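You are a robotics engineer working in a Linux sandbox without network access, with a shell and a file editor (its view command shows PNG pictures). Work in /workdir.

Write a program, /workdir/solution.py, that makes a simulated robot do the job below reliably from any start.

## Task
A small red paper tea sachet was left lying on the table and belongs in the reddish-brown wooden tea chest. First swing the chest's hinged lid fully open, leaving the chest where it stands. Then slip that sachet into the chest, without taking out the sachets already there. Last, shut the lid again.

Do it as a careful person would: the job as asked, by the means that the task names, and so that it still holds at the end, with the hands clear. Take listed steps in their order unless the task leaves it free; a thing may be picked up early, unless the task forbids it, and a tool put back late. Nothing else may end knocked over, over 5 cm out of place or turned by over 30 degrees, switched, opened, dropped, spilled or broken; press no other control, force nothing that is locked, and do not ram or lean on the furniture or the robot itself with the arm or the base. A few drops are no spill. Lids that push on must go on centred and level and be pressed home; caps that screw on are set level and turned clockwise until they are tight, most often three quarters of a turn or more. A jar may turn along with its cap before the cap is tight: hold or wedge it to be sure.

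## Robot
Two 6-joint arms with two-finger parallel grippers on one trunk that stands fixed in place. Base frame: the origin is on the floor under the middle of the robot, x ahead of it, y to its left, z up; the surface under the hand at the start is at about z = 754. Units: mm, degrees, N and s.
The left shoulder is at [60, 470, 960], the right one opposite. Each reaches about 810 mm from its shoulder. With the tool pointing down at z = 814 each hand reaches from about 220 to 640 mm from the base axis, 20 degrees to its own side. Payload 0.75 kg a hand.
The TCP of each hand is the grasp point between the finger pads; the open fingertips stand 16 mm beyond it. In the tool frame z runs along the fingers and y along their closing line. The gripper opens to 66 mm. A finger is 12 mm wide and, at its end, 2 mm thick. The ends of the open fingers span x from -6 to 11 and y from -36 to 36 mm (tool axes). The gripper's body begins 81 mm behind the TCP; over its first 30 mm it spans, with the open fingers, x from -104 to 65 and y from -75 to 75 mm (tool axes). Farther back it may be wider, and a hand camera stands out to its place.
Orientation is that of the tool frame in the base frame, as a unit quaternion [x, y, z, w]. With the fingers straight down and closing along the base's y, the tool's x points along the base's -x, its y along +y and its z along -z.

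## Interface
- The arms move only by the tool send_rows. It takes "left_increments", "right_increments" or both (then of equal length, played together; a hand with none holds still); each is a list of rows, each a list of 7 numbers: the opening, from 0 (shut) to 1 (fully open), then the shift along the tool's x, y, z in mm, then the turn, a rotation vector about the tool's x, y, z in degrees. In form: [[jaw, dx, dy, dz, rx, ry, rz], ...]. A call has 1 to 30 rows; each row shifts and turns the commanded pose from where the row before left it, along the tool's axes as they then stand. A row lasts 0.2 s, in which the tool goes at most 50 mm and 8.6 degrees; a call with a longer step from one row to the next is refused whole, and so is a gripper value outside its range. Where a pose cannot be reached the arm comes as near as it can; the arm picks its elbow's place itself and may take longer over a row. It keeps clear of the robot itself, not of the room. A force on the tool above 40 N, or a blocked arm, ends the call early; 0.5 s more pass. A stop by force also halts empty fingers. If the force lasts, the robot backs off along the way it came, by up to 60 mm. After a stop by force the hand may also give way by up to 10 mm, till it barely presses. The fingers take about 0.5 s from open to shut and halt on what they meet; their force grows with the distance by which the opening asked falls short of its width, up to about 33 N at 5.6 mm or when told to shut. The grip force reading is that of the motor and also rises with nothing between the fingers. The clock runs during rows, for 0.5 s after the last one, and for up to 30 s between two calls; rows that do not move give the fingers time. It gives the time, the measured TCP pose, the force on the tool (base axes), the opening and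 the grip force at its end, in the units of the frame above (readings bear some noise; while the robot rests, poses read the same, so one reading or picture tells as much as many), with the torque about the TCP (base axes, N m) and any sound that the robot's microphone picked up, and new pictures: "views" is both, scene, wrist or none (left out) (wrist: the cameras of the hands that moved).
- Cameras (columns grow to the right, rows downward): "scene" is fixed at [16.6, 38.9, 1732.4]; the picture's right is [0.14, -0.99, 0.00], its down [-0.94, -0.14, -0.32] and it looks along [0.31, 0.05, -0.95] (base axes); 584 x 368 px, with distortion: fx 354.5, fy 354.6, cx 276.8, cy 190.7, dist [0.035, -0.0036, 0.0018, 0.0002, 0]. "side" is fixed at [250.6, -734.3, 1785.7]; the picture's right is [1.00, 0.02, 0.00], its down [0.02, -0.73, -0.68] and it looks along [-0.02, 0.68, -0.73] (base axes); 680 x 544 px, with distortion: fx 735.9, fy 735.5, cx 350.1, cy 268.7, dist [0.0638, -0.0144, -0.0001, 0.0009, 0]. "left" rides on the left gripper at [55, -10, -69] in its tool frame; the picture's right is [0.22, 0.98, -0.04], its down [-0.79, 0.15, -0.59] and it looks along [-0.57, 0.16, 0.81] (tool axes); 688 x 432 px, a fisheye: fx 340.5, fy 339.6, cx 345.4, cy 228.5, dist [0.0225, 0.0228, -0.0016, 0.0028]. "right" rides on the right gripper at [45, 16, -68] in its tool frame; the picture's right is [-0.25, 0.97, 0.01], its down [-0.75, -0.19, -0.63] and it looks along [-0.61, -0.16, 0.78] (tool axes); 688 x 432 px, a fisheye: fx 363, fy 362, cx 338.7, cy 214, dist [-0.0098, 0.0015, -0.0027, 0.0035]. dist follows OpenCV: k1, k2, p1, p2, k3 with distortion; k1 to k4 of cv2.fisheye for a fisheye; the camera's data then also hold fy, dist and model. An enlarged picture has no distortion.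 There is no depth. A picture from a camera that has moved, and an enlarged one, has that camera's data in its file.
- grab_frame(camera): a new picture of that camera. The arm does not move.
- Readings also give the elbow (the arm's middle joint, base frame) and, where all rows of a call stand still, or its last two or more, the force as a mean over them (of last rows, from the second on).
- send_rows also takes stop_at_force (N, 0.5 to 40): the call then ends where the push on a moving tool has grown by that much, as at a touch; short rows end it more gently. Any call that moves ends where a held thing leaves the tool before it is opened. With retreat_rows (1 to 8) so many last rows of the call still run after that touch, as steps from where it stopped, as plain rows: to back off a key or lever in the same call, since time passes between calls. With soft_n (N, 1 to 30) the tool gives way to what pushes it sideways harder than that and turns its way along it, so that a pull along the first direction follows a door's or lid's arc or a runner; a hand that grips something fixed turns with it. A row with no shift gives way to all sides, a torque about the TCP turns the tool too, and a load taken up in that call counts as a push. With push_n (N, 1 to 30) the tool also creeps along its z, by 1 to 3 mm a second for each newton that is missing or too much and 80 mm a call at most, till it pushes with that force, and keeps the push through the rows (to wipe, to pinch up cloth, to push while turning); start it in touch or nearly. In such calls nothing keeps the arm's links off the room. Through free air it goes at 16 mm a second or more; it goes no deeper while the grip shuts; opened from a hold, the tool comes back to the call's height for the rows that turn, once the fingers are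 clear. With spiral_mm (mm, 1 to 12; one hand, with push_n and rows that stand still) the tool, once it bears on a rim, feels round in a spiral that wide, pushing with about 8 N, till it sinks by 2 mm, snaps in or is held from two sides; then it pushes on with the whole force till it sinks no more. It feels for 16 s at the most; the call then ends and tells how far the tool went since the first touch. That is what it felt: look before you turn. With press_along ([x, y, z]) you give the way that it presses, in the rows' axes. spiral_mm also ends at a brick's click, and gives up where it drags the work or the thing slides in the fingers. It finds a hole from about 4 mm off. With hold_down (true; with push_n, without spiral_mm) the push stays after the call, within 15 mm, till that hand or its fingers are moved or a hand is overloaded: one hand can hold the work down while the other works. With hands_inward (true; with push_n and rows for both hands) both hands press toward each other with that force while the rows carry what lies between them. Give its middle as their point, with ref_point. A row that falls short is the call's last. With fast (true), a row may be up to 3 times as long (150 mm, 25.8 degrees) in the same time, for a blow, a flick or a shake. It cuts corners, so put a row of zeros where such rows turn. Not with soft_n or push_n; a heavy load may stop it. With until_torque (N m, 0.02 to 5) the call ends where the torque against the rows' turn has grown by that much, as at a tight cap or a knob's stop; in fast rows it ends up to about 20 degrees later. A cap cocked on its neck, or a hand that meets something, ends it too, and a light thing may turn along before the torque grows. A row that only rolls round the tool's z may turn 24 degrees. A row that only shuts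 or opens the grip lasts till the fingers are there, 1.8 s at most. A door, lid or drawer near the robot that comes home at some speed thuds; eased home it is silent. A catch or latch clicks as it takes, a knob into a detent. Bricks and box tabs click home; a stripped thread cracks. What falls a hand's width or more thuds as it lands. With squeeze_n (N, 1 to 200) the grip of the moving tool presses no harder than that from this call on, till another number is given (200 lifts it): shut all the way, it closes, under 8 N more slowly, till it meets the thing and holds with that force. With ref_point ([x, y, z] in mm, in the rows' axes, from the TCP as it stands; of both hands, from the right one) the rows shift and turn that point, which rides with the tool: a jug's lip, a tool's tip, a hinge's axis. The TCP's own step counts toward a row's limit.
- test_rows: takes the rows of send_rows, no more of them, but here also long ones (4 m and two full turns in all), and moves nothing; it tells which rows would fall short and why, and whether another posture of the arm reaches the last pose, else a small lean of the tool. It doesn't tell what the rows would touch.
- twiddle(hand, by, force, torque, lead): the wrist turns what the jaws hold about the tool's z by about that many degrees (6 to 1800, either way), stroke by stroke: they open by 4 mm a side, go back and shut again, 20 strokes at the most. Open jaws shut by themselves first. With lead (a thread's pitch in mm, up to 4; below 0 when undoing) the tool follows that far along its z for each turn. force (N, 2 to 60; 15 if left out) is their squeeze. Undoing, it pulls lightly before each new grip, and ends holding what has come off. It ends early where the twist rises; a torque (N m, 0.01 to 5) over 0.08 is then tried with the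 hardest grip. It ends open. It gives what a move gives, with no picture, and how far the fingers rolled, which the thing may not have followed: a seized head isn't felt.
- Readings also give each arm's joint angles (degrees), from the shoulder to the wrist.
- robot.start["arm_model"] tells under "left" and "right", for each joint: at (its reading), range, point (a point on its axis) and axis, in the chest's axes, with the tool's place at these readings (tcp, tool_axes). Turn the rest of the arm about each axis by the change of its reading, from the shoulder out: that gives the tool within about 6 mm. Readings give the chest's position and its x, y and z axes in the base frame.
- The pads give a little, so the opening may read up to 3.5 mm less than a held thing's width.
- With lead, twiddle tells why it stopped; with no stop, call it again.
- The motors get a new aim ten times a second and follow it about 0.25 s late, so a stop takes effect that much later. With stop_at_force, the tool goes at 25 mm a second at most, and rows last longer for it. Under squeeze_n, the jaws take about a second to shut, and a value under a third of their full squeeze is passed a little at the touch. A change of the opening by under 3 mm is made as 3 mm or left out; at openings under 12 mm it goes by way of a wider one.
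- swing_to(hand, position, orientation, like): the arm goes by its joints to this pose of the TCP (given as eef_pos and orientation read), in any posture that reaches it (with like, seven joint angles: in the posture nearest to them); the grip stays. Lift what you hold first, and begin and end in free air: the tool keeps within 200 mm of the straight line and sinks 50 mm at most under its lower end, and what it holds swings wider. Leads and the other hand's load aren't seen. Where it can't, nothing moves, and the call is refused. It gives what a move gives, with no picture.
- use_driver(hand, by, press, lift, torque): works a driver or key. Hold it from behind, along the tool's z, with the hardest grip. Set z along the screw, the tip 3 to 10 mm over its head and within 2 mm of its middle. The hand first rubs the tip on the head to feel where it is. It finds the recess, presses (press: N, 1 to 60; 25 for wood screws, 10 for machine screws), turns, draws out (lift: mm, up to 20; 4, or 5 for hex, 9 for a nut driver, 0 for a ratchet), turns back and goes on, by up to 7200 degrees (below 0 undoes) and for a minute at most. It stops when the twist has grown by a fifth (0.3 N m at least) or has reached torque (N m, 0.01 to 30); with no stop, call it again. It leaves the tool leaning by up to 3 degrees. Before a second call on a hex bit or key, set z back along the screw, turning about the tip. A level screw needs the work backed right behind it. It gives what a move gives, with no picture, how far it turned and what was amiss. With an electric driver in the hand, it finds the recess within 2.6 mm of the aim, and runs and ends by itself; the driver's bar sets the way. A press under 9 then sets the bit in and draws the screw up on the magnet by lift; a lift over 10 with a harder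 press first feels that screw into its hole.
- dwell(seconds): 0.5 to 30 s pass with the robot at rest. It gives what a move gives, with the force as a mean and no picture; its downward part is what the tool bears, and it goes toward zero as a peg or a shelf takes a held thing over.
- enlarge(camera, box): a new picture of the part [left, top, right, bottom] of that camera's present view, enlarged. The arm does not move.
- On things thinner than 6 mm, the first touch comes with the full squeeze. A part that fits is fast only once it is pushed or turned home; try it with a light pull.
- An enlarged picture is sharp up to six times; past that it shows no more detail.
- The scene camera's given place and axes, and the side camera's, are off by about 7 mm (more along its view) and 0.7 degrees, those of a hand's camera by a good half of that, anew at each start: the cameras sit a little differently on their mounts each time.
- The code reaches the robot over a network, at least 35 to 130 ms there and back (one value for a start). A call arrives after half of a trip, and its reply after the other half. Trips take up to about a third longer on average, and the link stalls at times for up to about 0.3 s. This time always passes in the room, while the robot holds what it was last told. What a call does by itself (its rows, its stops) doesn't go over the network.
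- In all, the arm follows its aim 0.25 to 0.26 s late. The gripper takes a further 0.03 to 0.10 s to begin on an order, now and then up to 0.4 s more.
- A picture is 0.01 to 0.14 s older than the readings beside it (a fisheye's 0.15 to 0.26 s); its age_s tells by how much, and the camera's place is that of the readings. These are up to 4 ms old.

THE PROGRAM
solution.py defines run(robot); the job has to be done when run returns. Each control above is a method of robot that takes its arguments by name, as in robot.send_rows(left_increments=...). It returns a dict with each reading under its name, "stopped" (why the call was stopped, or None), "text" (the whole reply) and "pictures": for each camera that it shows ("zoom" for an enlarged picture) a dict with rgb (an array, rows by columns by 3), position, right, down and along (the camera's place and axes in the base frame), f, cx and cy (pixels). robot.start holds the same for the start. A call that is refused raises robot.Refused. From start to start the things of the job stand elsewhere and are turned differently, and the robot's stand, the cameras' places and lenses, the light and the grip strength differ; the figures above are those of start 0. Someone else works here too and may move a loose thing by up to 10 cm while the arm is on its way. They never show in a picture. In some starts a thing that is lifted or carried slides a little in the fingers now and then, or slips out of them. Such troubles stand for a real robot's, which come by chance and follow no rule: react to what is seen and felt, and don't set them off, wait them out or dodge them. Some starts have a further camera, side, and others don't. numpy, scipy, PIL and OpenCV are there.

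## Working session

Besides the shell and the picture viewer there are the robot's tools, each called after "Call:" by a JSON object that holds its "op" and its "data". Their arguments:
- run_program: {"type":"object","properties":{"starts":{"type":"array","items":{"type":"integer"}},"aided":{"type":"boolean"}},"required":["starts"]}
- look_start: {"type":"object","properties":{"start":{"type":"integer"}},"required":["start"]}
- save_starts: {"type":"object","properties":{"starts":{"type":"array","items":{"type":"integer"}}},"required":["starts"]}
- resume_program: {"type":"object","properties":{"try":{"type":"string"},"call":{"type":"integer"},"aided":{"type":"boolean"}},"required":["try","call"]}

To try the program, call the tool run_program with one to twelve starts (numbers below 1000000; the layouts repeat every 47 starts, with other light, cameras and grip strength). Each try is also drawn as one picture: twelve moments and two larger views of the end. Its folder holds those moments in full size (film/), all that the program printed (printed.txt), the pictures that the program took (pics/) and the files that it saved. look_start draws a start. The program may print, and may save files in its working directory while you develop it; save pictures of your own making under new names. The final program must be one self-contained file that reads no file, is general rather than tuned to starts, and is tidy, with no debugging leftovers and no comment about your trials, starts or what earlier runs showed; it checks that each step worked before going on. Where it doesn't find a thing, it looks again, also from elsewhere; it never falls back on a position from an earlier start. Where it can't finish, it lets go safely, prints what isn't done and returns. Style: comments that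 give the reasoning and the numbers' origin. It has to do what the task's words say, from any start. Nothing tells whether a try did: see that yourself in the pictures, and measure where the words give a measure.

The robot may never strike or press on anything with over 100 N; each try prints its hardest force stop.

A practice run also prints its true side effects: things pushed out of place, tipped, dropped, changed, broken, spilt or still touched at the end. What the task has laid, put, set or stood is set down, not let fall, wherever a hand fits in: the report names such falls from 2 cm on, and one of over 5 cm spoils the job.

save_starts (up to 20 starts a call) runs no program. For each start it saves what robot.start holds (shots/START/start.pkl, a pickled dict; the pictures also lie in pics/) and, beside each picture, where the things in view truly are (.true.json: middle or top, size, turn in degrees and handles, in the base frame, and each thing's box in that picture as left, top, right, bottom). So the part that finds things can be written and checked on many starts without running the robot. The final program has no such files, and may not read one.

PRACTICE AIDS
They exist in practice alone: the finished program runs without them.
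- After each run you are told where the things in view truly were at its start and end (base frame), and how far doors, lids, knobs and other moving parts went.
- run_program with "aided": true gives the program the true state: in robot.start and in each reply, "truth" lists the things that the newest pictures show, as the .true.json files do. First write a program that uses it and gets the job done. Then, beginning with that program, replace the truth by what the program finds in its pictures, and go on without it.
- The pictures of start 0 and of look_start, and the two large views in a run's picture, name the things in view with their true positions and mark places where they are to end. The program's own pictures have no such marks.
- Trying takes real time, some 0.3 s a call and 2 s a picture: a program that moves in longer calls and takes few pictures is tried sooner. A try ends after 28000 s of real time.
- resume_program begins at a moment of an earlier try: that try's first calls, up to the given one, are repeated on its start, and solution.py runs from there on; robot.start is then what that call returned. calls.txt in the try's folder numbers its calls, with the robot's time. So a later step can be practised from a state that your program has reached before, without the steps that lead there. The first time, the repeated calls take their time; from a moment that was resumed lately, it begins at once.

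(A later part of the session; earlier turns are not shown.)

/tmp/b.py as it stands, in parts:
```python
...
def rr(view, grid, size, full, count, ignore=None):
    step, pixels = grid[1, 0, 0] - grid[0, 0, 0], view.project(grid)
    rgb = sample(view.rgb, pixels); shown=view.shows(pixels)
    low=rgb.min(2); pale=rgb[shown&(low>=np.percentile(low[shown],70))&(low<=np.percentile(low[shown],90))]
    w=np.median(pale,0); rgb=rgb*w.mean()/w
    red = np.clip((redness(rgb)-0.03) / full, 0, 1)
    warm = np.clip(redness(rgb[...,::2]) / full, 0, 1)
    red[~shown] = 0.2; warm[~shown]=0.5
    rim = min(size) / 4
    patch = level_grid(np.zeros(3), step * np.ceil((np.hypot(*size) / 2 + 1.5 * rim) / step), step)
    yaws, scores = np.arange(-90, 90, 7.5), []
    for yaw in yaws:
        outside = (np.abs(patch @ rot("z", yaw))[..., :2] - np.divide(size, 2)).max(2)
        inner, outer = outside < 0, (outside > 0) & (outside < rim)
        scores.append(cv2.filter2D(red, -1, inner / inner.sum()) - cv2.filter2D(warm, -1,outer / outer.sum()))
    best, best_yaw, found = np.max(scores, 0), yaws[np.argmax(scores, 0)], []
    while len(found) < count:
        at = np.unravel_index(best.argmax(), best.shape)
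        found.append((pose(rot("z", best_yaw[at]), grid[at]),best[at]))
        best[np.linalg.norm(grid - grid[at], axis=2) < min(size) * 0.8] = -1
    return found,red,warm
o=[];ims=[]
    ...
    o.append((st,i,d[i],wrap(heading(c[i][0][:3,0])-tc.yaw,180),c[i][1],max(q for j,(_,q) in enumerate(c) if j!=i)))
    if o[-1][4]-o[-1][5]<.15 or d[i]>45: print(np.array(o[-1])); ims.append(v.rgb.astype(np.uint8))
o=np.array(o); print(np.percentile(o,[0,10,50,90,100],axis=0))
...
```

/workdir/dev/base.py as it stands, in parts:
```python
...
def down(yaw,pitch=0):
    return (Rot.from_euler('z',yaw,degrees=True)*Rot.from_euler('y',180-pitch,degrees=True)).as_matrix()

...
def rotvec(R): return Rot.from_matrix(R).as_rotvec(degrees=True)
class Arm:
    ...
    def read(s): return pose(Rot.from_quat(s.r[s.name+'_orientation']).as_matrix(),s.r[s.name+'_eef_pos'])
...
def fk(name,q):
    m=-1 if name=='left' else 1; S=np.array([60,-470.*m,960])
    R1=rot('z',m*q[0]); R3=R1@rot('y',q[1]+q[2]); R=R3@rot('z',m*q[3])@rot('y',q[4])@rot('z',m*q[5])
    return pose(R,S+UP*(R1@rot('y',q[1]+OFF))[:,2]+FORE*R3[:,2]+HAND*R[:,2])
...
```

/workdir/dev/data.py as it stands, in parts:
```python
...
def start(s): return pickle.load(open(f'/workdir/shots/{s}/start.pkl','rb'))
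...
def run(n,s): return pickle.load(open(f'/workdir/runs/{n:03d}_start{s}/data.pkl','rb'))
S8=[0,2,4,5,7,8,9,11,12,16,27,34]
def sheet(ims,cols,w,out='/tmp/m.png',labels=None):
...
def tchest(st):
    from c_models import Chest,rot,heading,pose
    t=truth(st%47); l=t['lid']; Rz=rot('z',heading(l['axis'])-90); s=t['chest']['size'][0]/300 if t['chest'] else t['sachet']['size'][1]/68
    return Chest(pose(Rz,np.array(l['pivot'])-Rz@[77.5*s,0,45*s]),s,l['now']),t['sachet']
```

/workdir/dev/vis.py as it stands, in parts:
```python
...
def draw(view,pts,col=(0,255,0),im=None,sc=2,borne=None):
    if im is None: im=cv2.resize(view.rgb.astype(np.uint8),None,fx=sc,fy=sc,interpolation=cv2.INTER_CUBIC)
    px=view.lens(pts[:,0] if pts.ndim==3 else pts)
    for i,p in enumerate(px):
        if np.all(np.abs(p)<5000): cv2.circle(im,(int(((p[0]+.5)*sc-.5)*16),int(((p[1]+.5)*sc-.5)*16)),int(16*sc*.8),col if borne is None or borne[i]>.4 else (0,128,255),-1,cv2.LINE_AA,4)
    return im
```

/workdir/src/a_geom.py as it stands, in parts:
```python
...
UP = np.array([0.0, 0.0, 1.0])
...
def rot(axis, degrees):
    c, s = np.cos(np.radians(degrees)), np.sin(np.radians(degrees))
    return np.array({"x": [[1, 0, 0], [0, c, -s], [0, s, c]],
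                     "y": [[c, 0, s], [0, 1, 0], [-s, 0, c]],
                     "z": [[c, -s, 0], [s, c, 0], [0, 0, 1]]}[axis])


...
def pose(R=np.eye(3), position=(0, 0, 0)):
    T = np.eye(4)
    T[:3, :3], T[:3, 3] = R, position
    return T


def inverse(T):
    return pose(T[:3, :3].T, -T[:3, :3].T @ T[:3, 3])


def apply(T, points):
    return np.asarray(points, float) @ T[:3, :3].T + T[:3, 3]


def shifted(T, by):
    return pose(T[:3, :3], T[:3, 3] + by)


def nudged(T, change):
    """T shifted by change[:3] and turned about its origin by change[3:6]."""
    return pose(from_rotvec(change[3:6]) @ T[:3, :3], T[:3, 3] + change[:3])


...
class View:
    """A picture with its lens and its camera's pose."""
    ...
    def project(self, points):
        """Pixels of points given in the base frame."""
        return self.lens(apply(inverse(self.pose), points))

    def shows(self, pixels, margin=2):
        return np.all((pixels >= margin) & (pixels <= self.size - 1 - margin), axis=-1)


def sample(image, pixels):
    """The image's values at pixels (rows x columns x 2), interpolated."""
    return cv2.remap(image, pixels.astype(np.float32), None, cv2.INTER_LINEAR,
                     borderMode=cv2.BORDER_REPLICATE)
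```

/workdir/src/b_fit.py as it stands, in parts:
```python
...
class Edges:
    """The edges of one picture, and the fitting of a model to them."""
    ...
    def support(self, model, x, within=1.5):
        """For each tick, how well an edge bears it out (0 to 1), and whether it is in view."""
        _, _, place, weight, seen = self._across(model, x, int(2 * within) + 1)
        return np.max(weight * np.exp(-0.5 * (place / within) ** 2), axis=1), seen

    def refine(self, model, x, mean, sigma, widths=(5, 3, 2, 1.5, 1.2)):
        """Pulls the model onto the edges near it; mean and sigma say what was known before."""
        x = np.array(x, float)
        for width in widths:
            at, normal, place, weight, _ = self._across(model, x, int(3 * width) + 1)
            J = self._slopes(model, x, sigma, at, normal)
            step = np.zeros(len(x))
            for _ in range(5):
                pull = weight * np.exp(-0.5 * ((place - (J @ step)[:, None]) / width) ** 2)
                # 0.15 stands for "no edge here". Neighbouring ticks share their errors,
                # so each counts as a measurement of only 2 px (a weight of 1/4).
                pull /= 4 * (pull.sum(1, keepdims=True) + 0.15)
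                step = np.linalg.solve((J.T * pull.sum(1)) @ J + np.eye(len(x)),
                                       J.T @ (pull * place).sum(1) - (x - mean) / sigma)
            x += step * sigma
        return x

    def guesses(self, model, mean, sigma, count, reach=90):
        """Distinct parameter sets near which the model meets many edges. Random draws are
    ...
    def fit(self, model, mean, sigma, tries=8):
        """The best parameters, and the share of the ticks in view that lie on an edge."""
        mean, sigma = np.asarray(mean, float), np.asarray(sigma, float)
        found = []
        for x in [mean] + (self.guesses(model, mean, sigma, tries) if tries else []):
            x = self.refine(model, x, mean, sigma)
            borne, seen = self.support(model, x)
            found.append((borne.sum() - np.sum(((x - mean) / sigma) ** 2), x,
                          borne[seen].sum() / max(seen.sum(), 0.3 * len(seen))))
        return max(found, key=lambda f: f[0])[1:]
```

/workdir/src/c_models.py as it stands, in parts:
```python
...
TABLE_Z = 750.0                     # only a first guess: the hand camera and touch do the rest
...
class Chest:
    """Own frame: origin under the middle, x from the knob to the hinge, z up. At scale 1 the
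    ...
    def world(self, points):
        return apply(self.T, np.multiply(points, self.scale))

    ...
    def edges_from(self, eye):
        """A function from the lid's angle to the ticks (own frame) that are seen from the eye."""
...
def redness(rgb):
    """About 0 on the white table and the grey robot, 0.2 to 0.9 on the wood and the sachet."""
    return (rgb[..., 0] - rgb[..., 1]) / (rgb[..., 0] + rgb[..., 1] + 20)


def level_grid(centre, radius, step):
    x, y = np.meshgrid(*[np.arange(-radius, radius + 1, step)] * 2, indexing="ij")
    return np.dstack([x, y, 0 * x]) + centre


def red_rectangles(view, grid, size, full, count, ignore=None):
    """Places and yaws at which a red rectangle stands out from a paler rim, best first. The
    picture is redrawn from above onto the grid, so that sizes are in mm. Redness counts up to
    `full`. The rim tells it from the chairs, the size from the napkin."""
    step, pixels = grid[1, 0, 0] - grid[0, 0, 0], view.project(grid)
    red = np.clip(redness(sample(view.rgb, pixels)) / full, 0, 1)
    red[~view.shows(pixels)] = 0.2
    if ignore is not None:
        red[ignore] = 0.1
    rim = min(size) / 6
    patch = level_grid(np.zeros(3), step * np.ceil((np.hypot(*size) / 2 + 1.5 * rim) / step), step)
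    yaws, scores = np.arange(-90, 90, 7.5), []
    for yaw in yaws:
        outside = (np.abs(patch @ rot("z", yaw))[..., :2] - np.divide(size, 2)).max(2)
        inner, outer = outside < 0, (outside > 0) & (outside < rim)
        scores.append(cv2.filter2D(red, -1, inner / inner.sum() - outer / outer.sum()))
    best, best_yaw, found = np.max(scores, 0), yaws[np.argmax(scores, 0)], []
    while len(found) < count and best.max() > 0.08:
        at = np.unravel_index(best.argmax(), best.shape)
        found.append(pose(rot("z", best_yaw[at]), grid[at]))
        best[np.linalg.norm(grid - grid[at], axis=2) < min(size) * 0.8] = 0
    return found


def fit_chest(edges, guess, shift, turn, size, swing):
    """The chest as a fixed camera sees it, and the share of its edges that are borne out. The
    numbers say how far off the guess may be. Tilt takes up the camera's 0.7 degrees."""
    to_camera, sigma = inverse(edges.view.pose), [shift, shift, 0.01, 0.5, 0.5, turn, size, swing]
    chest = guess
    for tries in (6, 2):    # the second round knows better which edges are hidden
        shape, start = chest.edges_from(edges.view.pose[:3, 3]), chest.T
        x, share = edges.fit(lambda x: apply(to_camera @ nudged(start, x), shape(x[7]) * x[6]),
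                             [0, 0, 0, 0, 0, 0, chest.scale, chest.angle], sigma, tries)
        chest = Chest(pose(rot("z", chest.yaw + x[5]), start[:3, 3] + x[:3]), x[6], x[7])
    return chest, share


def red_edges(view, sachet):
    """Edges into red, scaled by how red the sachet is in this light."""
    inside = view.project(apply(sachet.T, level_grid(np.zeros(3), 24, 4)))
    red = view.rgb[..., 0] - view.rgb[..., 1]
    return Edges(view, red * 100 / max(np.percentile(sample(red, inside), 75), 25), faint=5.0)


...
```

View /tmp/m.png

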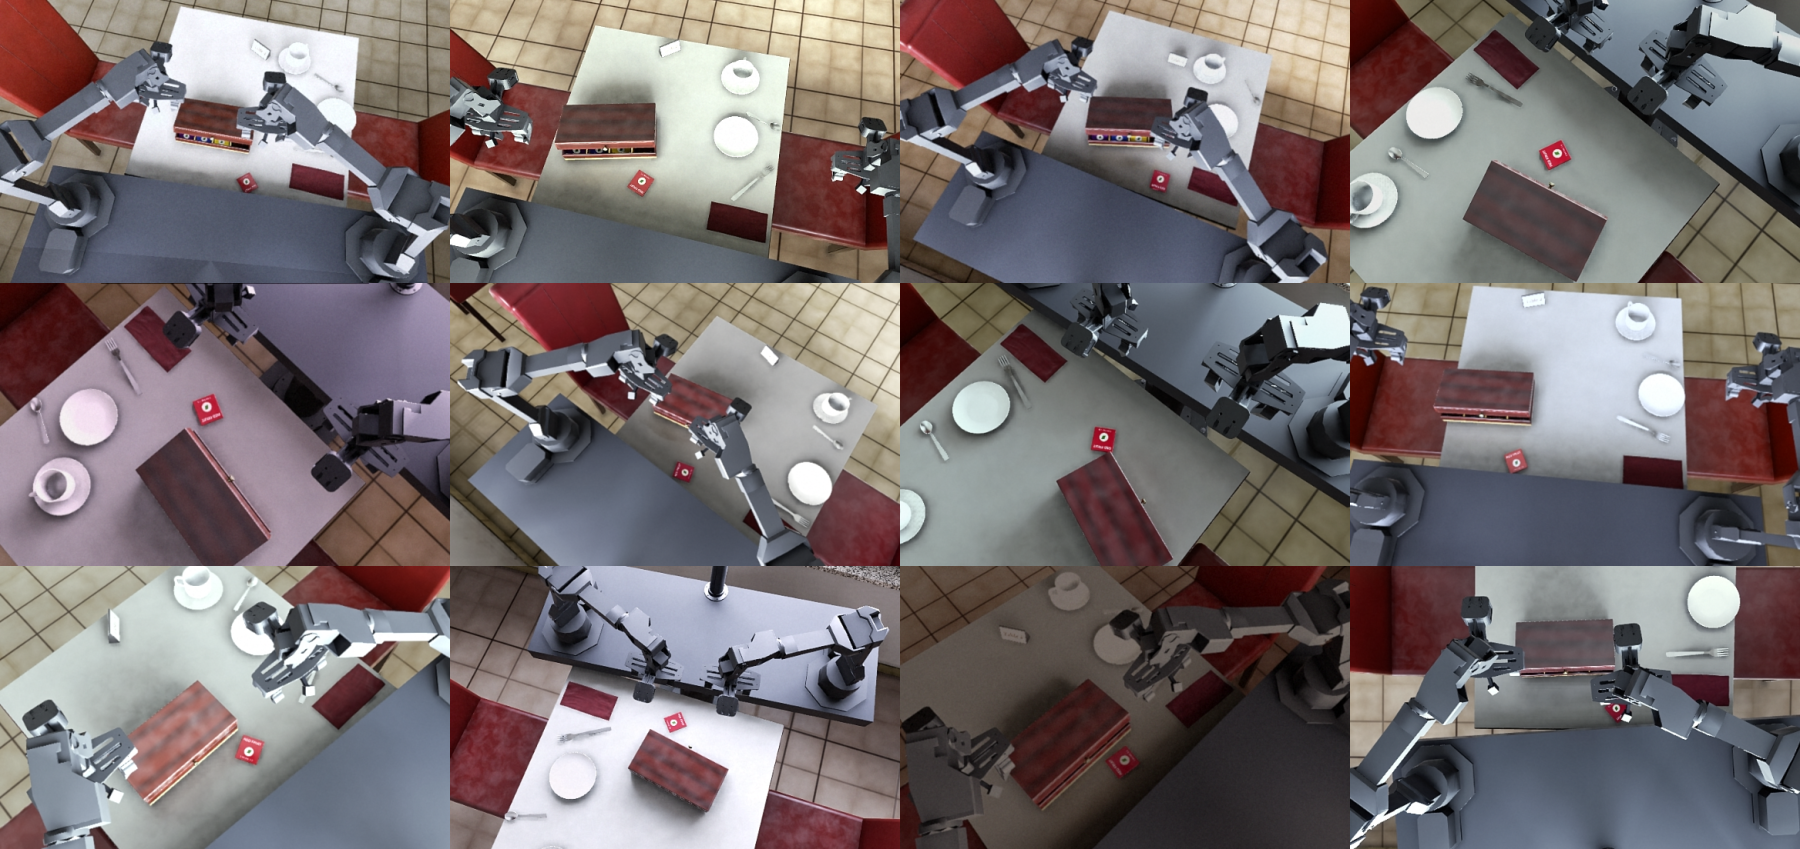

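```bash
cd /workdir && python3 - <<'E'
s=open('/tmp/b.py').read()
s=s.replace("""    red = np.clip((redness(rgb)-0.03) / full, 0, 1)
    warm = np.clip(redness(rgb[...,::2]) / full, 0, 1)
    red[~shown] = 0.2; warm[~shown]=0.5""","""    red = np.clip(redness(rgb) / full, 0, 1)
    dark=np.clip((0.65-rgb.min(2)/w.mean())/0.3,0,1)
    warm = np.maximum(np.clip(np.abs(redness(rgb[...,::2])) / full, 0, 1),dark)
    red[~shown] = 0.5; warm[~shown]=0.8""")
open('/tmp/b.py','w').write(s)
E
python3 /tmp/b.py
```

```text
[ 5.    0.   22.25  2.61  0.34  0.22]
[ 7.    0.   46.35 -9.29  0.22  0.09]
[10.    0.   21.86 -3.43  0.54  0.42]
[12.    1.   30.8  -0.02  0.46  0.6 ]
[17.    0.    5.87 -4.07  0.3   0.27]
[23.    1.    7.51 64.03  0.28  0.43]
[25.    0.   64.74 -5.22  0.45  0.33]
[28.    0.   13.41 -2.29  0.47  0.4 ]
[30.    1.   21.16  0.15  0.66  0.7 ]
[36.    0.   25.99 -1.12  0.46  0.36]
[47.    2.   26.95  1.72  0.24  0.43]
[112.     1.    30.8   -0.02   0.47   0.6 ]
[[  0.     0.     1.67  -9.29   0.22   0.09]
 [  7.1    0.     7.53  -3.43   0.39   0.15]
 [ 35.5    0.    17.47   1.1    0.54   0.3 ]
 [106.8    0.    27.98   3.55   0.75   0.42]
 [134.     2.    64.74  64.03   0.8    0.7 ]]
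```

```bash
cd /workdir && python3 - <<'E'
s=open('/tmp/b.py').read()
s=s.replace("""    red = np.clip(redness(rgb) / full, 0, 1)
""","""    red = np.clip(np.minimum(redness(rgb),redness(rgb[...,::2])) / full, 0, 1)
""").replace("print(np.array(o[-1]));","print(np.array(o[-1]),[T[:2,3] for T,_ in c[:2]]);")
open('/tmp/b.py','w').write(s)
E
python3 /tmp/b.py
```

```text
[ 5.    0.   22.25 -4.89  0.27  0.22] [array([450., 110.]), array([ 535., -560.])]
[ 7.    0.   46.35 -9.29  0.22  0.09] [array([425.,   5.]), array([ 550., -530.])]
[10.    0.   21.86 -3.43  0.54  0.42] [array([495.,  25.]), array([ 675., -555.])]
[12.    1.   30.8  -0.02  0.41  0.6 ] [array([ 600., -560.]), array([570.,  15.])]
[17.    0.    5.87 -4.07  0.3   0.27] [array([480., 215.]), array([ 550., -560.])]
[23.    1.    7.51 64.03  0.27  0.43] [array([ 480., -560.]), array([460., 160.])]
[25.    0.   64.74 -5.22  0.44  0.33] [array([515.,  85.]), array([ 505., -555.])]
[28.    0.   13.41 -2.29  0.47  0.4 ] [array([440., 245.]), array([ 410., -560.])]
[30.    1.   21.16  0.15  0.66  0.69] [array([ 560., -560.]), array([485.,  -5.])]
[34.    0.    8.19 -0.55  0.45  0.3 ] [array([445., 320.]), array([ 485., -395.])]
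[36.    0.   25.99 -1.12  0.46  0.36] [array([470., 310.]), array([515., 560.])]
[47.    3.   31.14  1.72  0.09  0.43] [array([ 410., -560.]), array([ 550., -550.])]
[112.     1.    30.8   -0.02   0.42   0.6 ] [array([ 600., -560.]), array([570.,  15.])]
[134.     0.     8.19  -0.55   0.46   0.31] [array([445., 320.]), array([ 485., -395.])]
[[  0.     0.     1.67 -12.39   0.09   0.08]
 [  7.1    0.     7.53  -4.52   0.39   0.15]
 [ 35.5    0.    17.16   1.1    0.53   0.3 ]
 [106.8    0.    28.36   3.86   0.73   0.41]
 [134.     3.    64.74  64.03   0.8    0.69]]
```

```bash
cd /workdir && python3 - <<'E'
s=open('src/c_models.py').read()
a=s.index('def red_rectangles'); b=s.index('def red_edges')
new='''def red_rectangles(view, grid, size, full, count, ignore=None):
    """Places and yaws at which a red rectangle stands out from a paler rim, best first. The
    picture is redrawn from above onto the grid, so that sizes are in mm. Redness counts up to
    `full`. The rim tells it from the chairs, the size from the napkin."""
    step, pixels = grid[1, 0, 0] - grid[0, 0, 0], view.project(grid)
    rgb, shown = sample(view.rgb, pixels), view.shows(pixels)
    if not shown.any():
        return []
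    red = redness(rgb)
    table = shown & (rgb.min(2) >= np.percentile(rgb.min(2)[shown], 70))    # tells the colour cast
    red = np.where(shown, np.clip((red - np.median(red[table]) - 0.02) / full, 0, 1), 0.3)
    if ignore is not None:
        red[ignore] = 0.1
    rim = min(size) / 5
    patch = level_grid(np.zeros(3), step * np.ceil((np.hypot(*size) / 2 + 1.5 * rim) / step), step)
    yaws, scores = np.arange(-90, 90, 7.5), []
    for yaw in yaws:
        outside = (np.abs(patch @ rot("z", yaw))[..., :2] - np.divide(size, 2)).max(2)
        inner, outer = outside < 0, (outside > 0) & (outside < rim)
        scores.append(cv2.filter2D(red, -1, inner / inner.sum() - outer / outer.sum(),
                                   borderType=cv2.BORDER_REPLICATE))
    best, best_yaw, found = np.max(scores, 0), yaws[np.argmax(scores, 0)], []
    while len(found) < count and best.max() > 0.08:
        at = np.unravel_index(best.argmax(), best.shape)
        found.append(pose(rot("z", best_yaw[at]), grid[at]))
        best[np.linalg.norm(grid - grid[at], axis=2) < min(size) * 0.8] = 0
    return found


def fit_chest(edges, guess, angles, shift=12, turn=5, size=0.04):
    """The chest as a fixed camera sees it, and the share of its edges that are borne out. Which
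    edges show depends on the lid, so the fit starts from each of the given angles. The other
    numbers say how far off the guess may be. Tilt takes up the camera's 0.7 degrees."""
    to_camera, eye = inverse(edges.view.pose), edges.view.pose[:3, 3]
    sigma, found = np.array([shift, shift, 0.01, 0.5, 0.5, turn, size, 3]), []
    for angle in angles:
        chest, x = Chest(guess.T, guess.scale, angle), None
        mean = np.array([0, 0, 0, 0, 0, 0, guess.scale, angle])
        for _ in range(2):
            shape = chest.edges_from(eye)

            def model(x):
                return apply(to_camera @ nudged(guess.T, x), shape(x[7]) * x[6])

            x = edges.fit(model, mean, sigma, 4)[0] if x is None else edges.refine(model, x, mean, sigma)
            chest = Chest(pose(rot("z", guess.yaw + x[5]), guess.T[:3, 3] + x[:3]), x[6], max(x[7], 0))
        possible = x[7] > -2 and abs(x[6] - guess.scale) < 3.5 * size
        found.append((chest, edges.share(model, x) * possible))
    return max(found, key=lambda f: f[1])


'''
open('src/c_models.py','w').write(s[:a]+new+s[b:])
s=open('src/b_fit.py').read()
s=s.replace('''    def refine(''','''    def share(self, model, x):
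        """The share of the ticks in view that lie on an edge; small if few are in view."""
        borne, seen = self.support(model, x)
        return borne[seen].sum() / max(seen.sum(), 0.3 * len(seen))

    def refine(''')
a=s.index('        found = []\n        for x in [mean]')
s=s[:a]+'''        starts = [mean] + (self.guesses(model, mean, sigma, tries) if tries else [])
        best = max((self.refine(model, x, mean, sigma) for x in starts),
                   key=lambda x: self.support(model, x)[0].sum() - np.sum(((x - mean) / sigma) ** 2))
        return best, self.share(model, best)


'''
s=s.replace('"""The best parameters, and the share of the ticks in view that lie on an edge."""','"""The best parameters, and their share."""')
open('src/b_fit.py','w').write(s)
E
cat > dev/t_scene.py <<'E'
import sys,time; sys.path.insert(0,'/workdir/dev'); sys.path.insert(0,'/workdir/src')
from data import *; from c_models import *; from vis import *
np.set_printoptions(precision=1,suppress=True,linewidth=200)
E_=[]
for st in list(range(60))+[100+s for s in S8]:
    r=start(st) if st<100 else run(8,st-100)['park']; tc,ts=tchest(st%100)
    v=View(r['pictures']['scene']); e=Edges(v); t0=time.time()
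    c=red_rectangles(v,level_grid((500,0,TABLE_Z+60),600,5),(175,315),.12,2)
    fs=[fit_chest(e,Chest(shifted(T,-60*UP),1,0),(0,7,14,21)) for T in c]
    i=0; ch=fs[i][0]
    if st>=100: ch,q=fit_chest(Edges(View(run(8,st-100)['zchest']['pictures']['zoom'])),Chest(shifted(c[0],-60*UP),1,0),(0,7,14,21)); fs.append((ch,q))
    er=np.r_[(ch.T[:2,3]-tc.T[:2,3]),ch.yaw-tc.yaw,100*(ch.scale/tc.scale-1),ch.angle-tc.angle]; E_.append(er)
    if st>=100 or (np.abs(er)>[30,30,3,4,4]).any() or fs[0][1]<.6: print(st,er,[round(float(f[1]),2) for f in fs],round(time.time()-t0,1))
print(np.median(E_,0),np.median(np.abs(E_),0))
E
python3 dev/t_scene.py
```

```text
9 [ 2.3 15.7 -0.1 -0.5 -8.6] [0.75, 0.37] 1.1
10 [  2.5  -8.9  -3.1  -0.4 -14.9] [0.64, 0.37] 1.2
11 [-14.6  12.3  -0.   -2.5   4.2] [0.72, 0.34] 1.2
12 [   5.8 -632.5  -83.3   -3.1   -9.6] [0.34, 0.78] 1.0
13 [ 4.5 -6.5  0.1 -0.3 -6.2] [0.87, 0.56] 0.8
15 [10.5  0.2  0.7  0.7 -7.9] [0.64, 0.68] 1.0
18 [21.9  2.2  0.2  2.  -7.5] [0.81, 0.3] 0.8
19 [-1.1 -5.5 -0.1 -1.7  4.4] [0.8, 0.55] 0.8
21 [-4.1  0.5  1.  -0.3 -6.6] [0.74, 0.57] 1.0
22 [-1.2 -2.6 -0.7 -1.2 -5.2] [0.84, 0.0] 0.9
23 [ -49.6 -658.3 -101.3   -5.5    0. ] [0.31, 0.44] 1.1
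24 [-6.6 15.1 -0.  -1.1  5.5] [0.78, 0.52] 0.8
25 [ -7.4 -12.8   0.3  -3.1   7.1] [0.78, 0.34] 0.8
26 [-3.3 -6.1 -2.1 -0.4  4.2] [0.59, 0.73] 1.0
27 [10.8  3.8 -0.3 -3.3 -6.8] [0.66, 0.0] 1.1
28 [13.5  1.4  0.2  0.9 -4. ] [0.7, 0.0] 1.3
30 [ 4.   0.1  0.1 -2.6 12.8] [0.71, 0.51] 0.7
36 [ 6.6 18.6 -0.7 -0.2 -5.4] [0.7, 0.35] 0.9
38 [ 13.4 -11.3   0.2  -0.3  -4.9] [0.75, 0.37] 0.9
39 [-1.5  0.3  0.1 -1.   5.9] [0.83, 0.32] 0.9
41 [-24.9  30.5   0.1   0.1  -3.4] [0.7, 0.33] 1.3
47 [  25.  -571.4   86.9    5.2    5.9] [0.5, 0.7] 0.9
50 [-16.6  -6.3   0.7  -0.6   6.6] [0.82, 0.0] 0.9
55 [10.5  7.3 -0.5 -3.6 -7. ] [0.68, 0.39] 1.0
57 [15.7  7.8  0.   1.3 -6.7] [0.63, 0.3] 1.1
59 [ 5.4  0.3 -0.4  0.2 -9.5] [0.72, 0.59] 0.8
100 [-7.7  5.  -0.3 -0.5  1.2] [0.76, 0.52, 0.86] 1.4
102 [ -9.2 -14.7  -1.   -1.3   1.7] [0.68, 0.59, 0.79] 1.2
104 [ -2.6 -21.1   0.7  -1.5   1. ] [0.72, 0.0, 0.86] 1.8
105 [-0.7 -7.6 -0.2 -0.3  1.1] [0.72, 0.48, 0.84] 1.5
107 [ 8.5  2.8 -0.1 -0.6 -7.6] [0.82, 0.43, 0.76] 1.6
108 [ 6.1 -9.9 -0.6 -0.5 -3.2] [0.74, 0.27, 0.75] 1.8
109 [-3.1 15.7  0.  -0.2 -1.7] [0.76, 0.35, 0.73] 1.1
111 [-15.   12.   -0.2  -1.6   0. ] [0.73, 0.4, 0.82] 1.6
112 [  -0.  -611.9  -82.5   -7.4  -17.1] [0.34, 0.75, 0.0] 1.4
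116 [  0.6 -23.5   0.1  -1.7   1.8] [0.81, 0.45, 0.83] 1.8
127 [ 8.5  6.6  0.4 -1.5 -7.2] [0.81, 0.25, 0.71] 1.4
134 [-7.1  3.5  0.2 -0.1  2.1] [0.73, 0.35, 0.79] 1.7
[-0.1 -0.1 -0.  -0.6  0. ] [6.9 8.2 0.3 0.9 2.5]
```

```bash
cd /workdir && python3 - <<'E'
s=open('src/c_models.py').read()
a=s.index('    red = redness(rgb)\n'); b=s.index('    best, best_yaw')
s=s[:a]+'''    white = np.median(rgb[shown & (rgb.min(2) >= np.percentile(rgb.min(2)[shown], 70))], 0) + 1
    rgb = rgb * white.mean() / white        # the table tells the colour cast
    red, tan = (np.clip(redness(rgb[..., ::channel]) / full, 0, 1) for channel in (1, 2))
    red[~shown], tan[~shown] = 0.2, 0.6
    if ignore is not None:
        red[ignore] = tan[ignore] = 0.1
    rim = min(size) / 5
    patch = level_grid(np.zeros(3), step * np.ceil((np.hypot(*size) / 2 + 1.5 * rim) / step), step)

    def mean(image, where):
        return cv2.filter2D(image, -1, where / where.sum(), borderType=cv2.BORDER_REPLICATE)

    yaws, scores = np.arange(-90, 90, 7.5), []
    for yaw in yaws:
        outside = (np.abs(patch @ rot("z", yaw))[..., :2] - np.divide(size, 2)).max(2)
        scores.append(mean(red, outside < 0) - mean(tan, (outside > 0) & (outside < rim)))
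'''+s[b:]
open('src/c_models.py','w').write(s)
E
cat > /tmp/b.py <<'E'
import sys,time; sys.path.insert(0,'/workdir/dev'); sys.path.insert(0,'/workdir/src')
from data import *; from c_models import *; from vis import *
np.set_printoptions(precision=1,suppress=True,linewidth=200)
ims=[]
for st in list(range(60))+[100+s for s in S8]:
    r=start(st) if st<100 else run(8,st-100)['park']; tc,ts=tchest(st%100)
    v=View(r['pictures']['scene'])
    c=red_rectangles(v,level_grid((500,0,TABLE_Z+60),600,5),(175,315),.14,3)
    d=[np.linalg.norm(T[:2,3]-tc.T[:2,3]) for T in c]; i=int(np.argmin(d))
    if i or d[i]>40: print(st,i,d[i])
    if st in (107,127,108):
        e=Edges(View(run(8,st-100)['zchest']['pictures']['zoom']))
        for a in ((0,7,14,21),(tc.angle,)):
            ch,q=fit_chest(e,Chest(shifted(c[0],-60*UP),1,0),a); print(st,tc.angle,ch.angle,q)
            ims.append(draw(e.view,apply(inverse(e.view.pose),ch.world(ch.edges_from(e.view.pose[:3,3])(ch.angle)))))
sheet(ims,2,800)
E
python3 /tmp/b.py
```

```text
17 0 43.610779451840294
25 0 56.14238632476038
47 1 20.002654087055852
107 7.6 0 0.7630953892609764
107 7.6 0 0.7516370913882415
108 12.4 9.240440863850598 0.7513593955918314
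108 12.4 12.040906473772624 0.7484618467973606
127 9.1 1.9133925778198408 0.7128878287798653
127 9.1 0 0.6913034865581037
```

View /tmp/m.png

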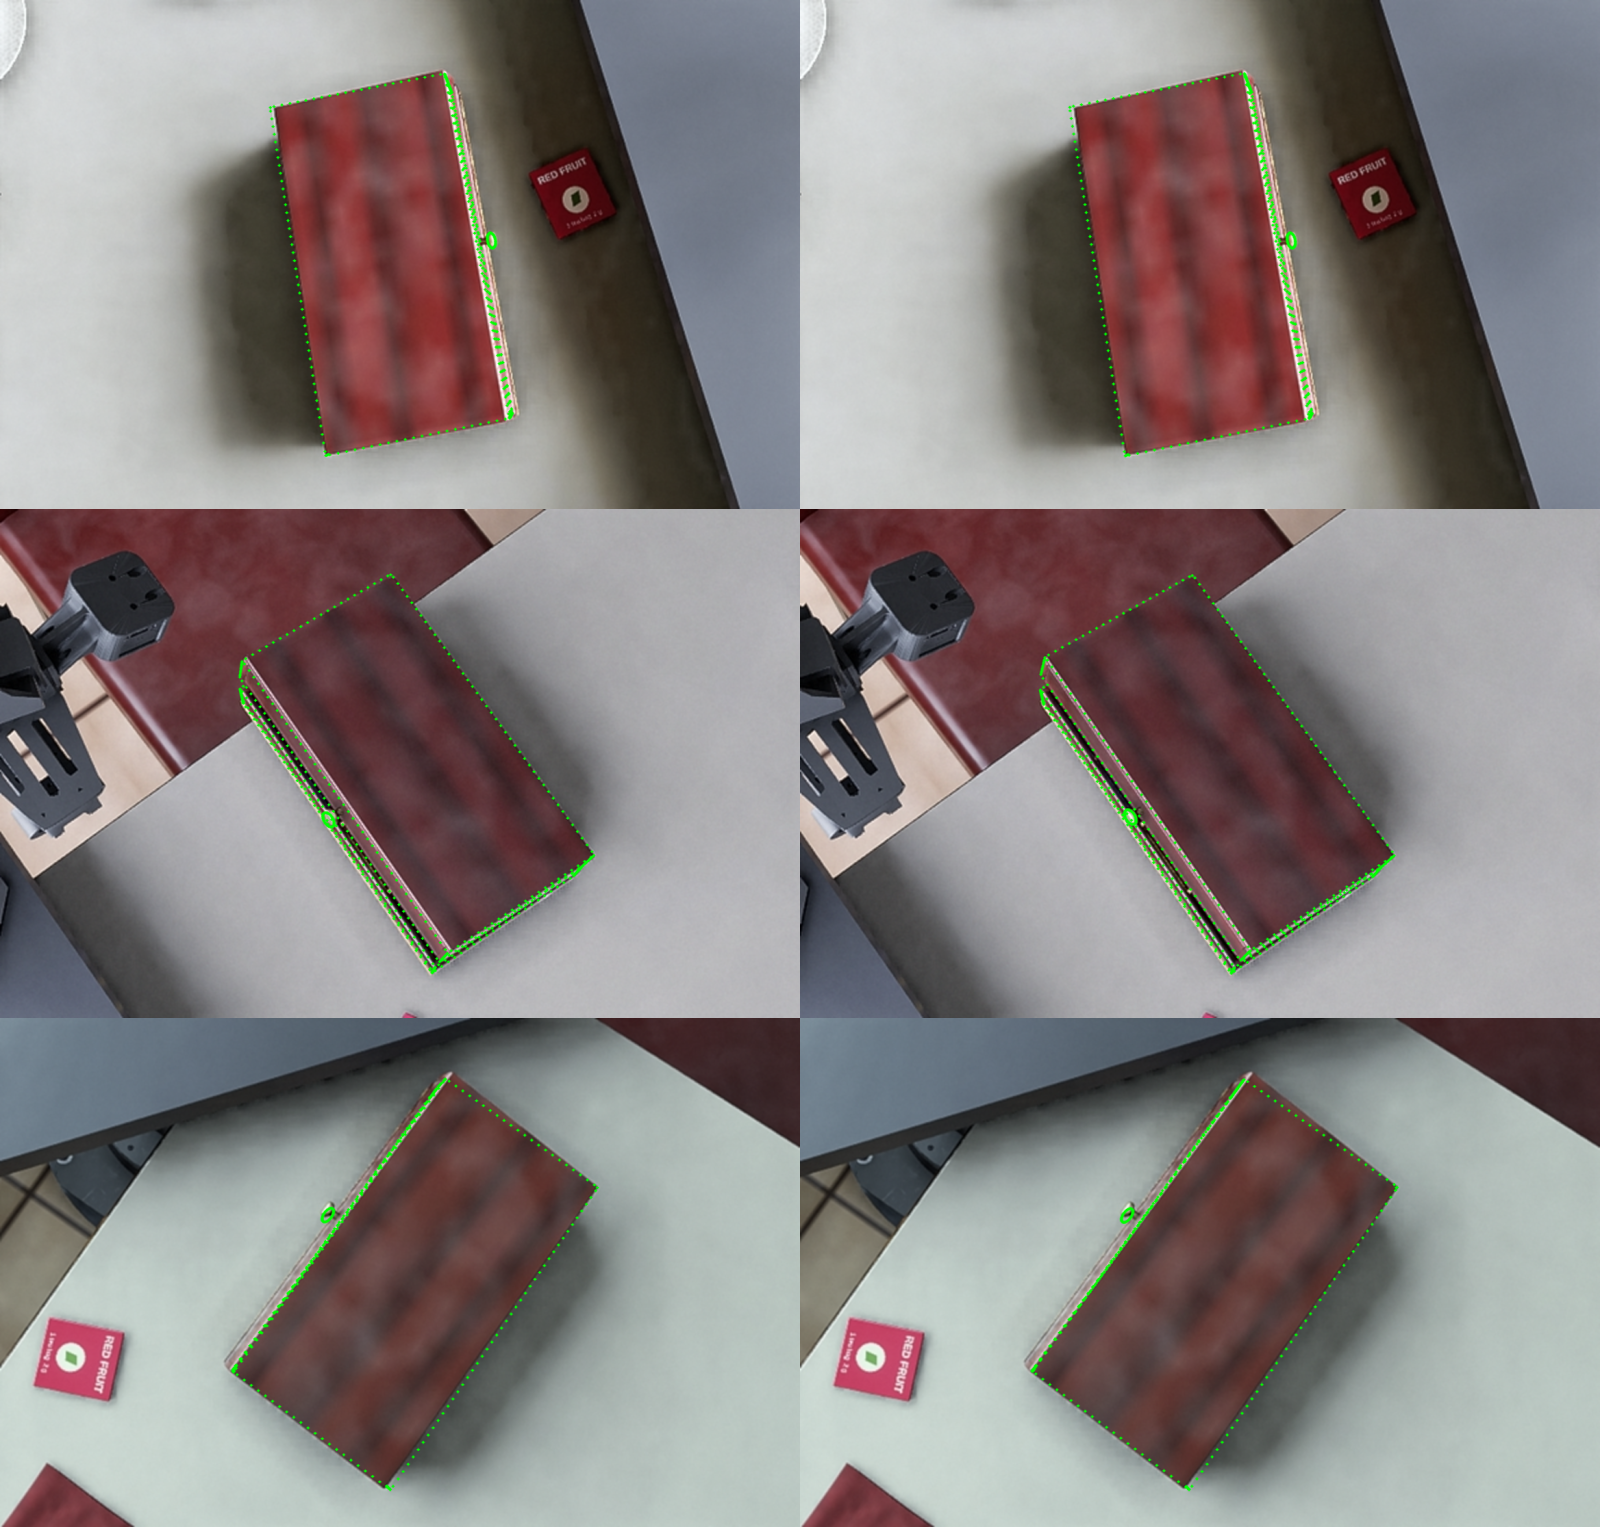

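```bash
cd /workdir && cat > /tmp/b.py <<'E'
import sys; sys.path.insert(0,'/workdir/dev')
from data import *; from base import *
o=[]
for s in range(60):
    r=start(s)
    for h in ('left','right'):
        q=np.delete(r[h+'_joint angles'],2); o.append(np.r_[fk(h,q)[:3,3]-r[h+'_eef_pos'],r[h+'_eef_pos'][0],abs(r[h+'_eef_pos'][1]),r[h+'_eef_pos'][2],r[h+'_opening'],r['chest position'],rotvec(Rot.from_quat(r[h+'_orientation']).as_matrix()@down(0).T)])
print(np.percentile(o,[0,50,100],axis=0))
print(start(3)['arm_model']['left'])
sys.path.insert(0,'/workdir/src')
for s in range(47):
    c,sa=tchest(s); print(s,c.T[:3,3].round(),round(c.yaw),round(c.scale,2),c.angle,'|',sa['centre'][:2],round((sa['yaw']+180)%180-90),sa['size'][0],c.own(sa['centre'])[:2].round())
E
python3 /tmp/b.py
```

```text
[[  -0.4   -0.8   -1.1  258.2    1.5 1035.6   65.9   -0.2   -0.2  959.8   -0.9    0.2   -0.2]
 [   0.2    0.    -0.3  290.1  171.  1078.4   66.     0.    -0.   960.     0.1    0.5   -0. ]
 [   0.7    0.9    0.1  419.6  471.1 1201.7   66.1    0.1    0.2  960.2    0.8    0.8    0.2]]
{'at': [48.88, -2.81, 0.0, 76.46, 0.03, 106.99, 48.78], 'range': [[-175.0, 175.0], [-104.0, 70.0], [0.0, 0.0], [2.0, 178.0], [-175.0, 175.0], [-105.0, 126.0], [-175.0, 175.0]], 'point': [[60.0, 470.0, -48.0], [60.0, 470.0, 0.0], [60.0, 470.0, 0.0], [89.4, 436.3, 302.6], [215.6, 291.7, 358.9], [278.7, 219.4, 387.0], [277.9, 220.3, 282.3]], 'axis': [[0.0, 0.0, -1.0], [0.7534, 0.6576, 0.0], [0.0, 0.0, 0.0], [0.7534, 0.6576, 0.0], [-0.631, 0.7229, -0.2816], [0.7535, 0.6575, -0.0004], [0.0076, -0.0081, 0.9999]], 'slides': [False, False, False, False, False, False, False], 'tcp': [277.3, 221.0, 187.3], 'tool_axes': [[-1.0, 0.0012, 0.0068], [0.0012, 1.0, 0.0081], [-0.0068, 0.0081, -0.9999]]}
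0 [414.  83. 754.] -2 0.93 16.2 | [226.0, -60.0] 37 56.0 [-198. -161.]
1 [446. 225. 745.] 7 0.97 -0.0 | [282.0, 7.0] 57 58.0 [-195. -203.]
2 [484.  72. 746.] 7 1.02 -0.0 | [331.0, 55.0] -78 61.0 [-150.    3.]
3 [542. 155. 759.] 5 0.96 -0.0 | [376.0, 5.0] 3 57.0 [-187. -141.]
4 [473. 234. 740.] 14 1.07 14.9 | [330.0, 90.0] -20 64.0 [-162.  -99.]
5 [432.  97. 754.] 20 1.08 17.5 | [268.0, -98.0] 4 65.0 [-204. -118.]
6 [486. 119. 755.] 5 0.98 9.8 | [268.0, -76.0] -16 59.0 [-238. -181.]
7 [382.  22. 740.] -6 0.95 7.6 | [224.0, 3.0] -82 57.0 [-164.  -37.]
8 [482. 325. 742.] -1 0.96 12.4 | [353.0, 129.0] 29 58.0 [-130. -207.]
9 [593.  61. 747.] 14 1.03 15.4 | [437.0, -25.0] -22 62.0 [-167.  -45.]
10 [487.  46. 758.] 3 0.96 14.9 | [343.0, -143.0] 18 58.0 [-161. -186.]
11 [462. 272. 752.] 5 1.07 -0.0 | [225.0, 56.0] 87 64.0 [-237. -185.]
12 [585.  42. 757.] -7 1.08 17.1 | [414.0, -132.0] 67 65.0 [-136. -180.]
13 [521.  -3. 747.] -13 1.0 6.2 | [352.0, -177.0] -16 60.0 [-124. -208.]
14 [452.  71. 751.] 7 1.04 17.3 | [323.0, -34.0] 87 63.0 [-136.  -84.]
15 [475.  74. 756.] 2 1.03 13.4 | [232.0, -26.0] -28 62.0 [-238.  -89.]
16 [458. 173. 743.] 45 0.98 8.4 | [331.0, -122.0] -33 59.0 [-303. -123.]
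17 [475. 218. 747.] -3 0.97 -0.0 | [253.0, 76.0] -34 58.0 [-219. -159.]
18 [456.  85. 757.] 8 1.07 9.7 | [300.0, 11.0] 55 64.0 [-155.  -49.]
19 [562.  81. 751.] 11 1.05 -0.0 | [438.0, -73.0] -1 63.0 [-144. -121.]
20 [467. 135. 751.] 2 0.99 -0.0 | [301.0, 66.0] 32 59.0 [-170.  -65.]
21 [581.  34. 758.] 25 1.03 15.1 | [398.0, -81.0] -49 62.0 [-208.  -27.]
22 [529. 130. 745.] 14 0.99 11.9 | [287.0, -41.0] 0 59.0 [-278. -109.]
23 [465. 155. 740.] 11 1.03 -0.0 | [233.0, 44.0] -72 62.0 [-241.  -62.]
24 [480. 213. 756.] 20 1.01 -0.0 | [332.0, 14.0] 58 60.0 [-205. -136.]
25 [546. 142. 748.] -25 0.98 -0.0 | [384.0, -7.0] 27 59.0 [ -86. -206.]
26 [543. 135. 748.] -19 0.94 -0.0 | [355.0, -1.0] -2 57.0 [-142. -200.]
27 [360. 116. 744.] 36 0.99 9.1 | [344.0, -167.0] 61 59.0 [-179. -224.]
28 [427. 245. 752.] 2 0.99 11.6 | [230.0, 131.0] 27 59.0 [-204. -107.]
29 [430. 199. 755.] 3 0.96 -0.0 | [304.0, 59.0] -59 58.0 [-140. -137.]
30 [468.   8. 750.] -15 0.96 -0.0 | [298.0, -41.0] -55 58.0 [-157.  -95.]
31 [447.  52. 746.] 13 0.99 9.6 | [320.0, -24.0] -62 60.0 [-142.  -45.]
32 [474. 240. 753.] 5 0.94 -0.0 | [318.0, 186.0] 11 56.0 [-170.  -44.]
33 [426. 111. 754.] 0 1.06 7.4 | [294.0, 33.0] 84 63.0 [-125.  -74.]
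34 [452. 316. 751.] 8 1.01 -0.0 | [296.0, 181.0] 56 61.0 [-171. -110.]
35 [518. 197. 751.] 6 1.05 -0.0 | [403.0, 10.0] 38 63.0 [-127. -166.]
36 [455. 289. 752.] 9 0.98 16.3 | [330.0, 177.0] 15 59.0 [-144.  -94.]
37 [487.  37. 757.] -2 0.94 -0.0 | [352.0, -146.0] 56 57.0 [-135. -199.]
38 [449. 127. 750.] 19 1.04 11.5 | [318.0, -86.0] 15 62.0 [-184. -154.]
39 [594. 172. 759.] 6 0.95 -0.0 | [393.0, -27.0] -45 57.0 [-231. -186.]
40 [488. 113. 744.] 6 1.08 14.2 | [334.0, -6.0] 25 65.0 [-154.  -94.]
41 [464. 248. 755.] 7 1.02 14.6 | [316.0, 114.0] 4 61.0 [-159. -113.]
42 [516.  32. 754.] -7 0.94 -0.0 | [220.0, -12.0] 61 57.0 [-306.  -84.]
43 [580.  66. 757.] 17 1.05 7.9 | [453.0, -110.0] -6 63.0 [-164. -126.]
44 [467. 216. 754.] 7 0.96 -0.0 | [298.0, -23.0] -67 58.0 [-205. -226.]
45 [537. 203. 752.] 13 1.03 -0.0 | [245.0, 130.0] -4 62.0 [-292.   -3.]
46 [502.  21. 760.] -9 1.01 -0.0 | [332.0, -59.0] -81 61.0 [-154. -103.]
```

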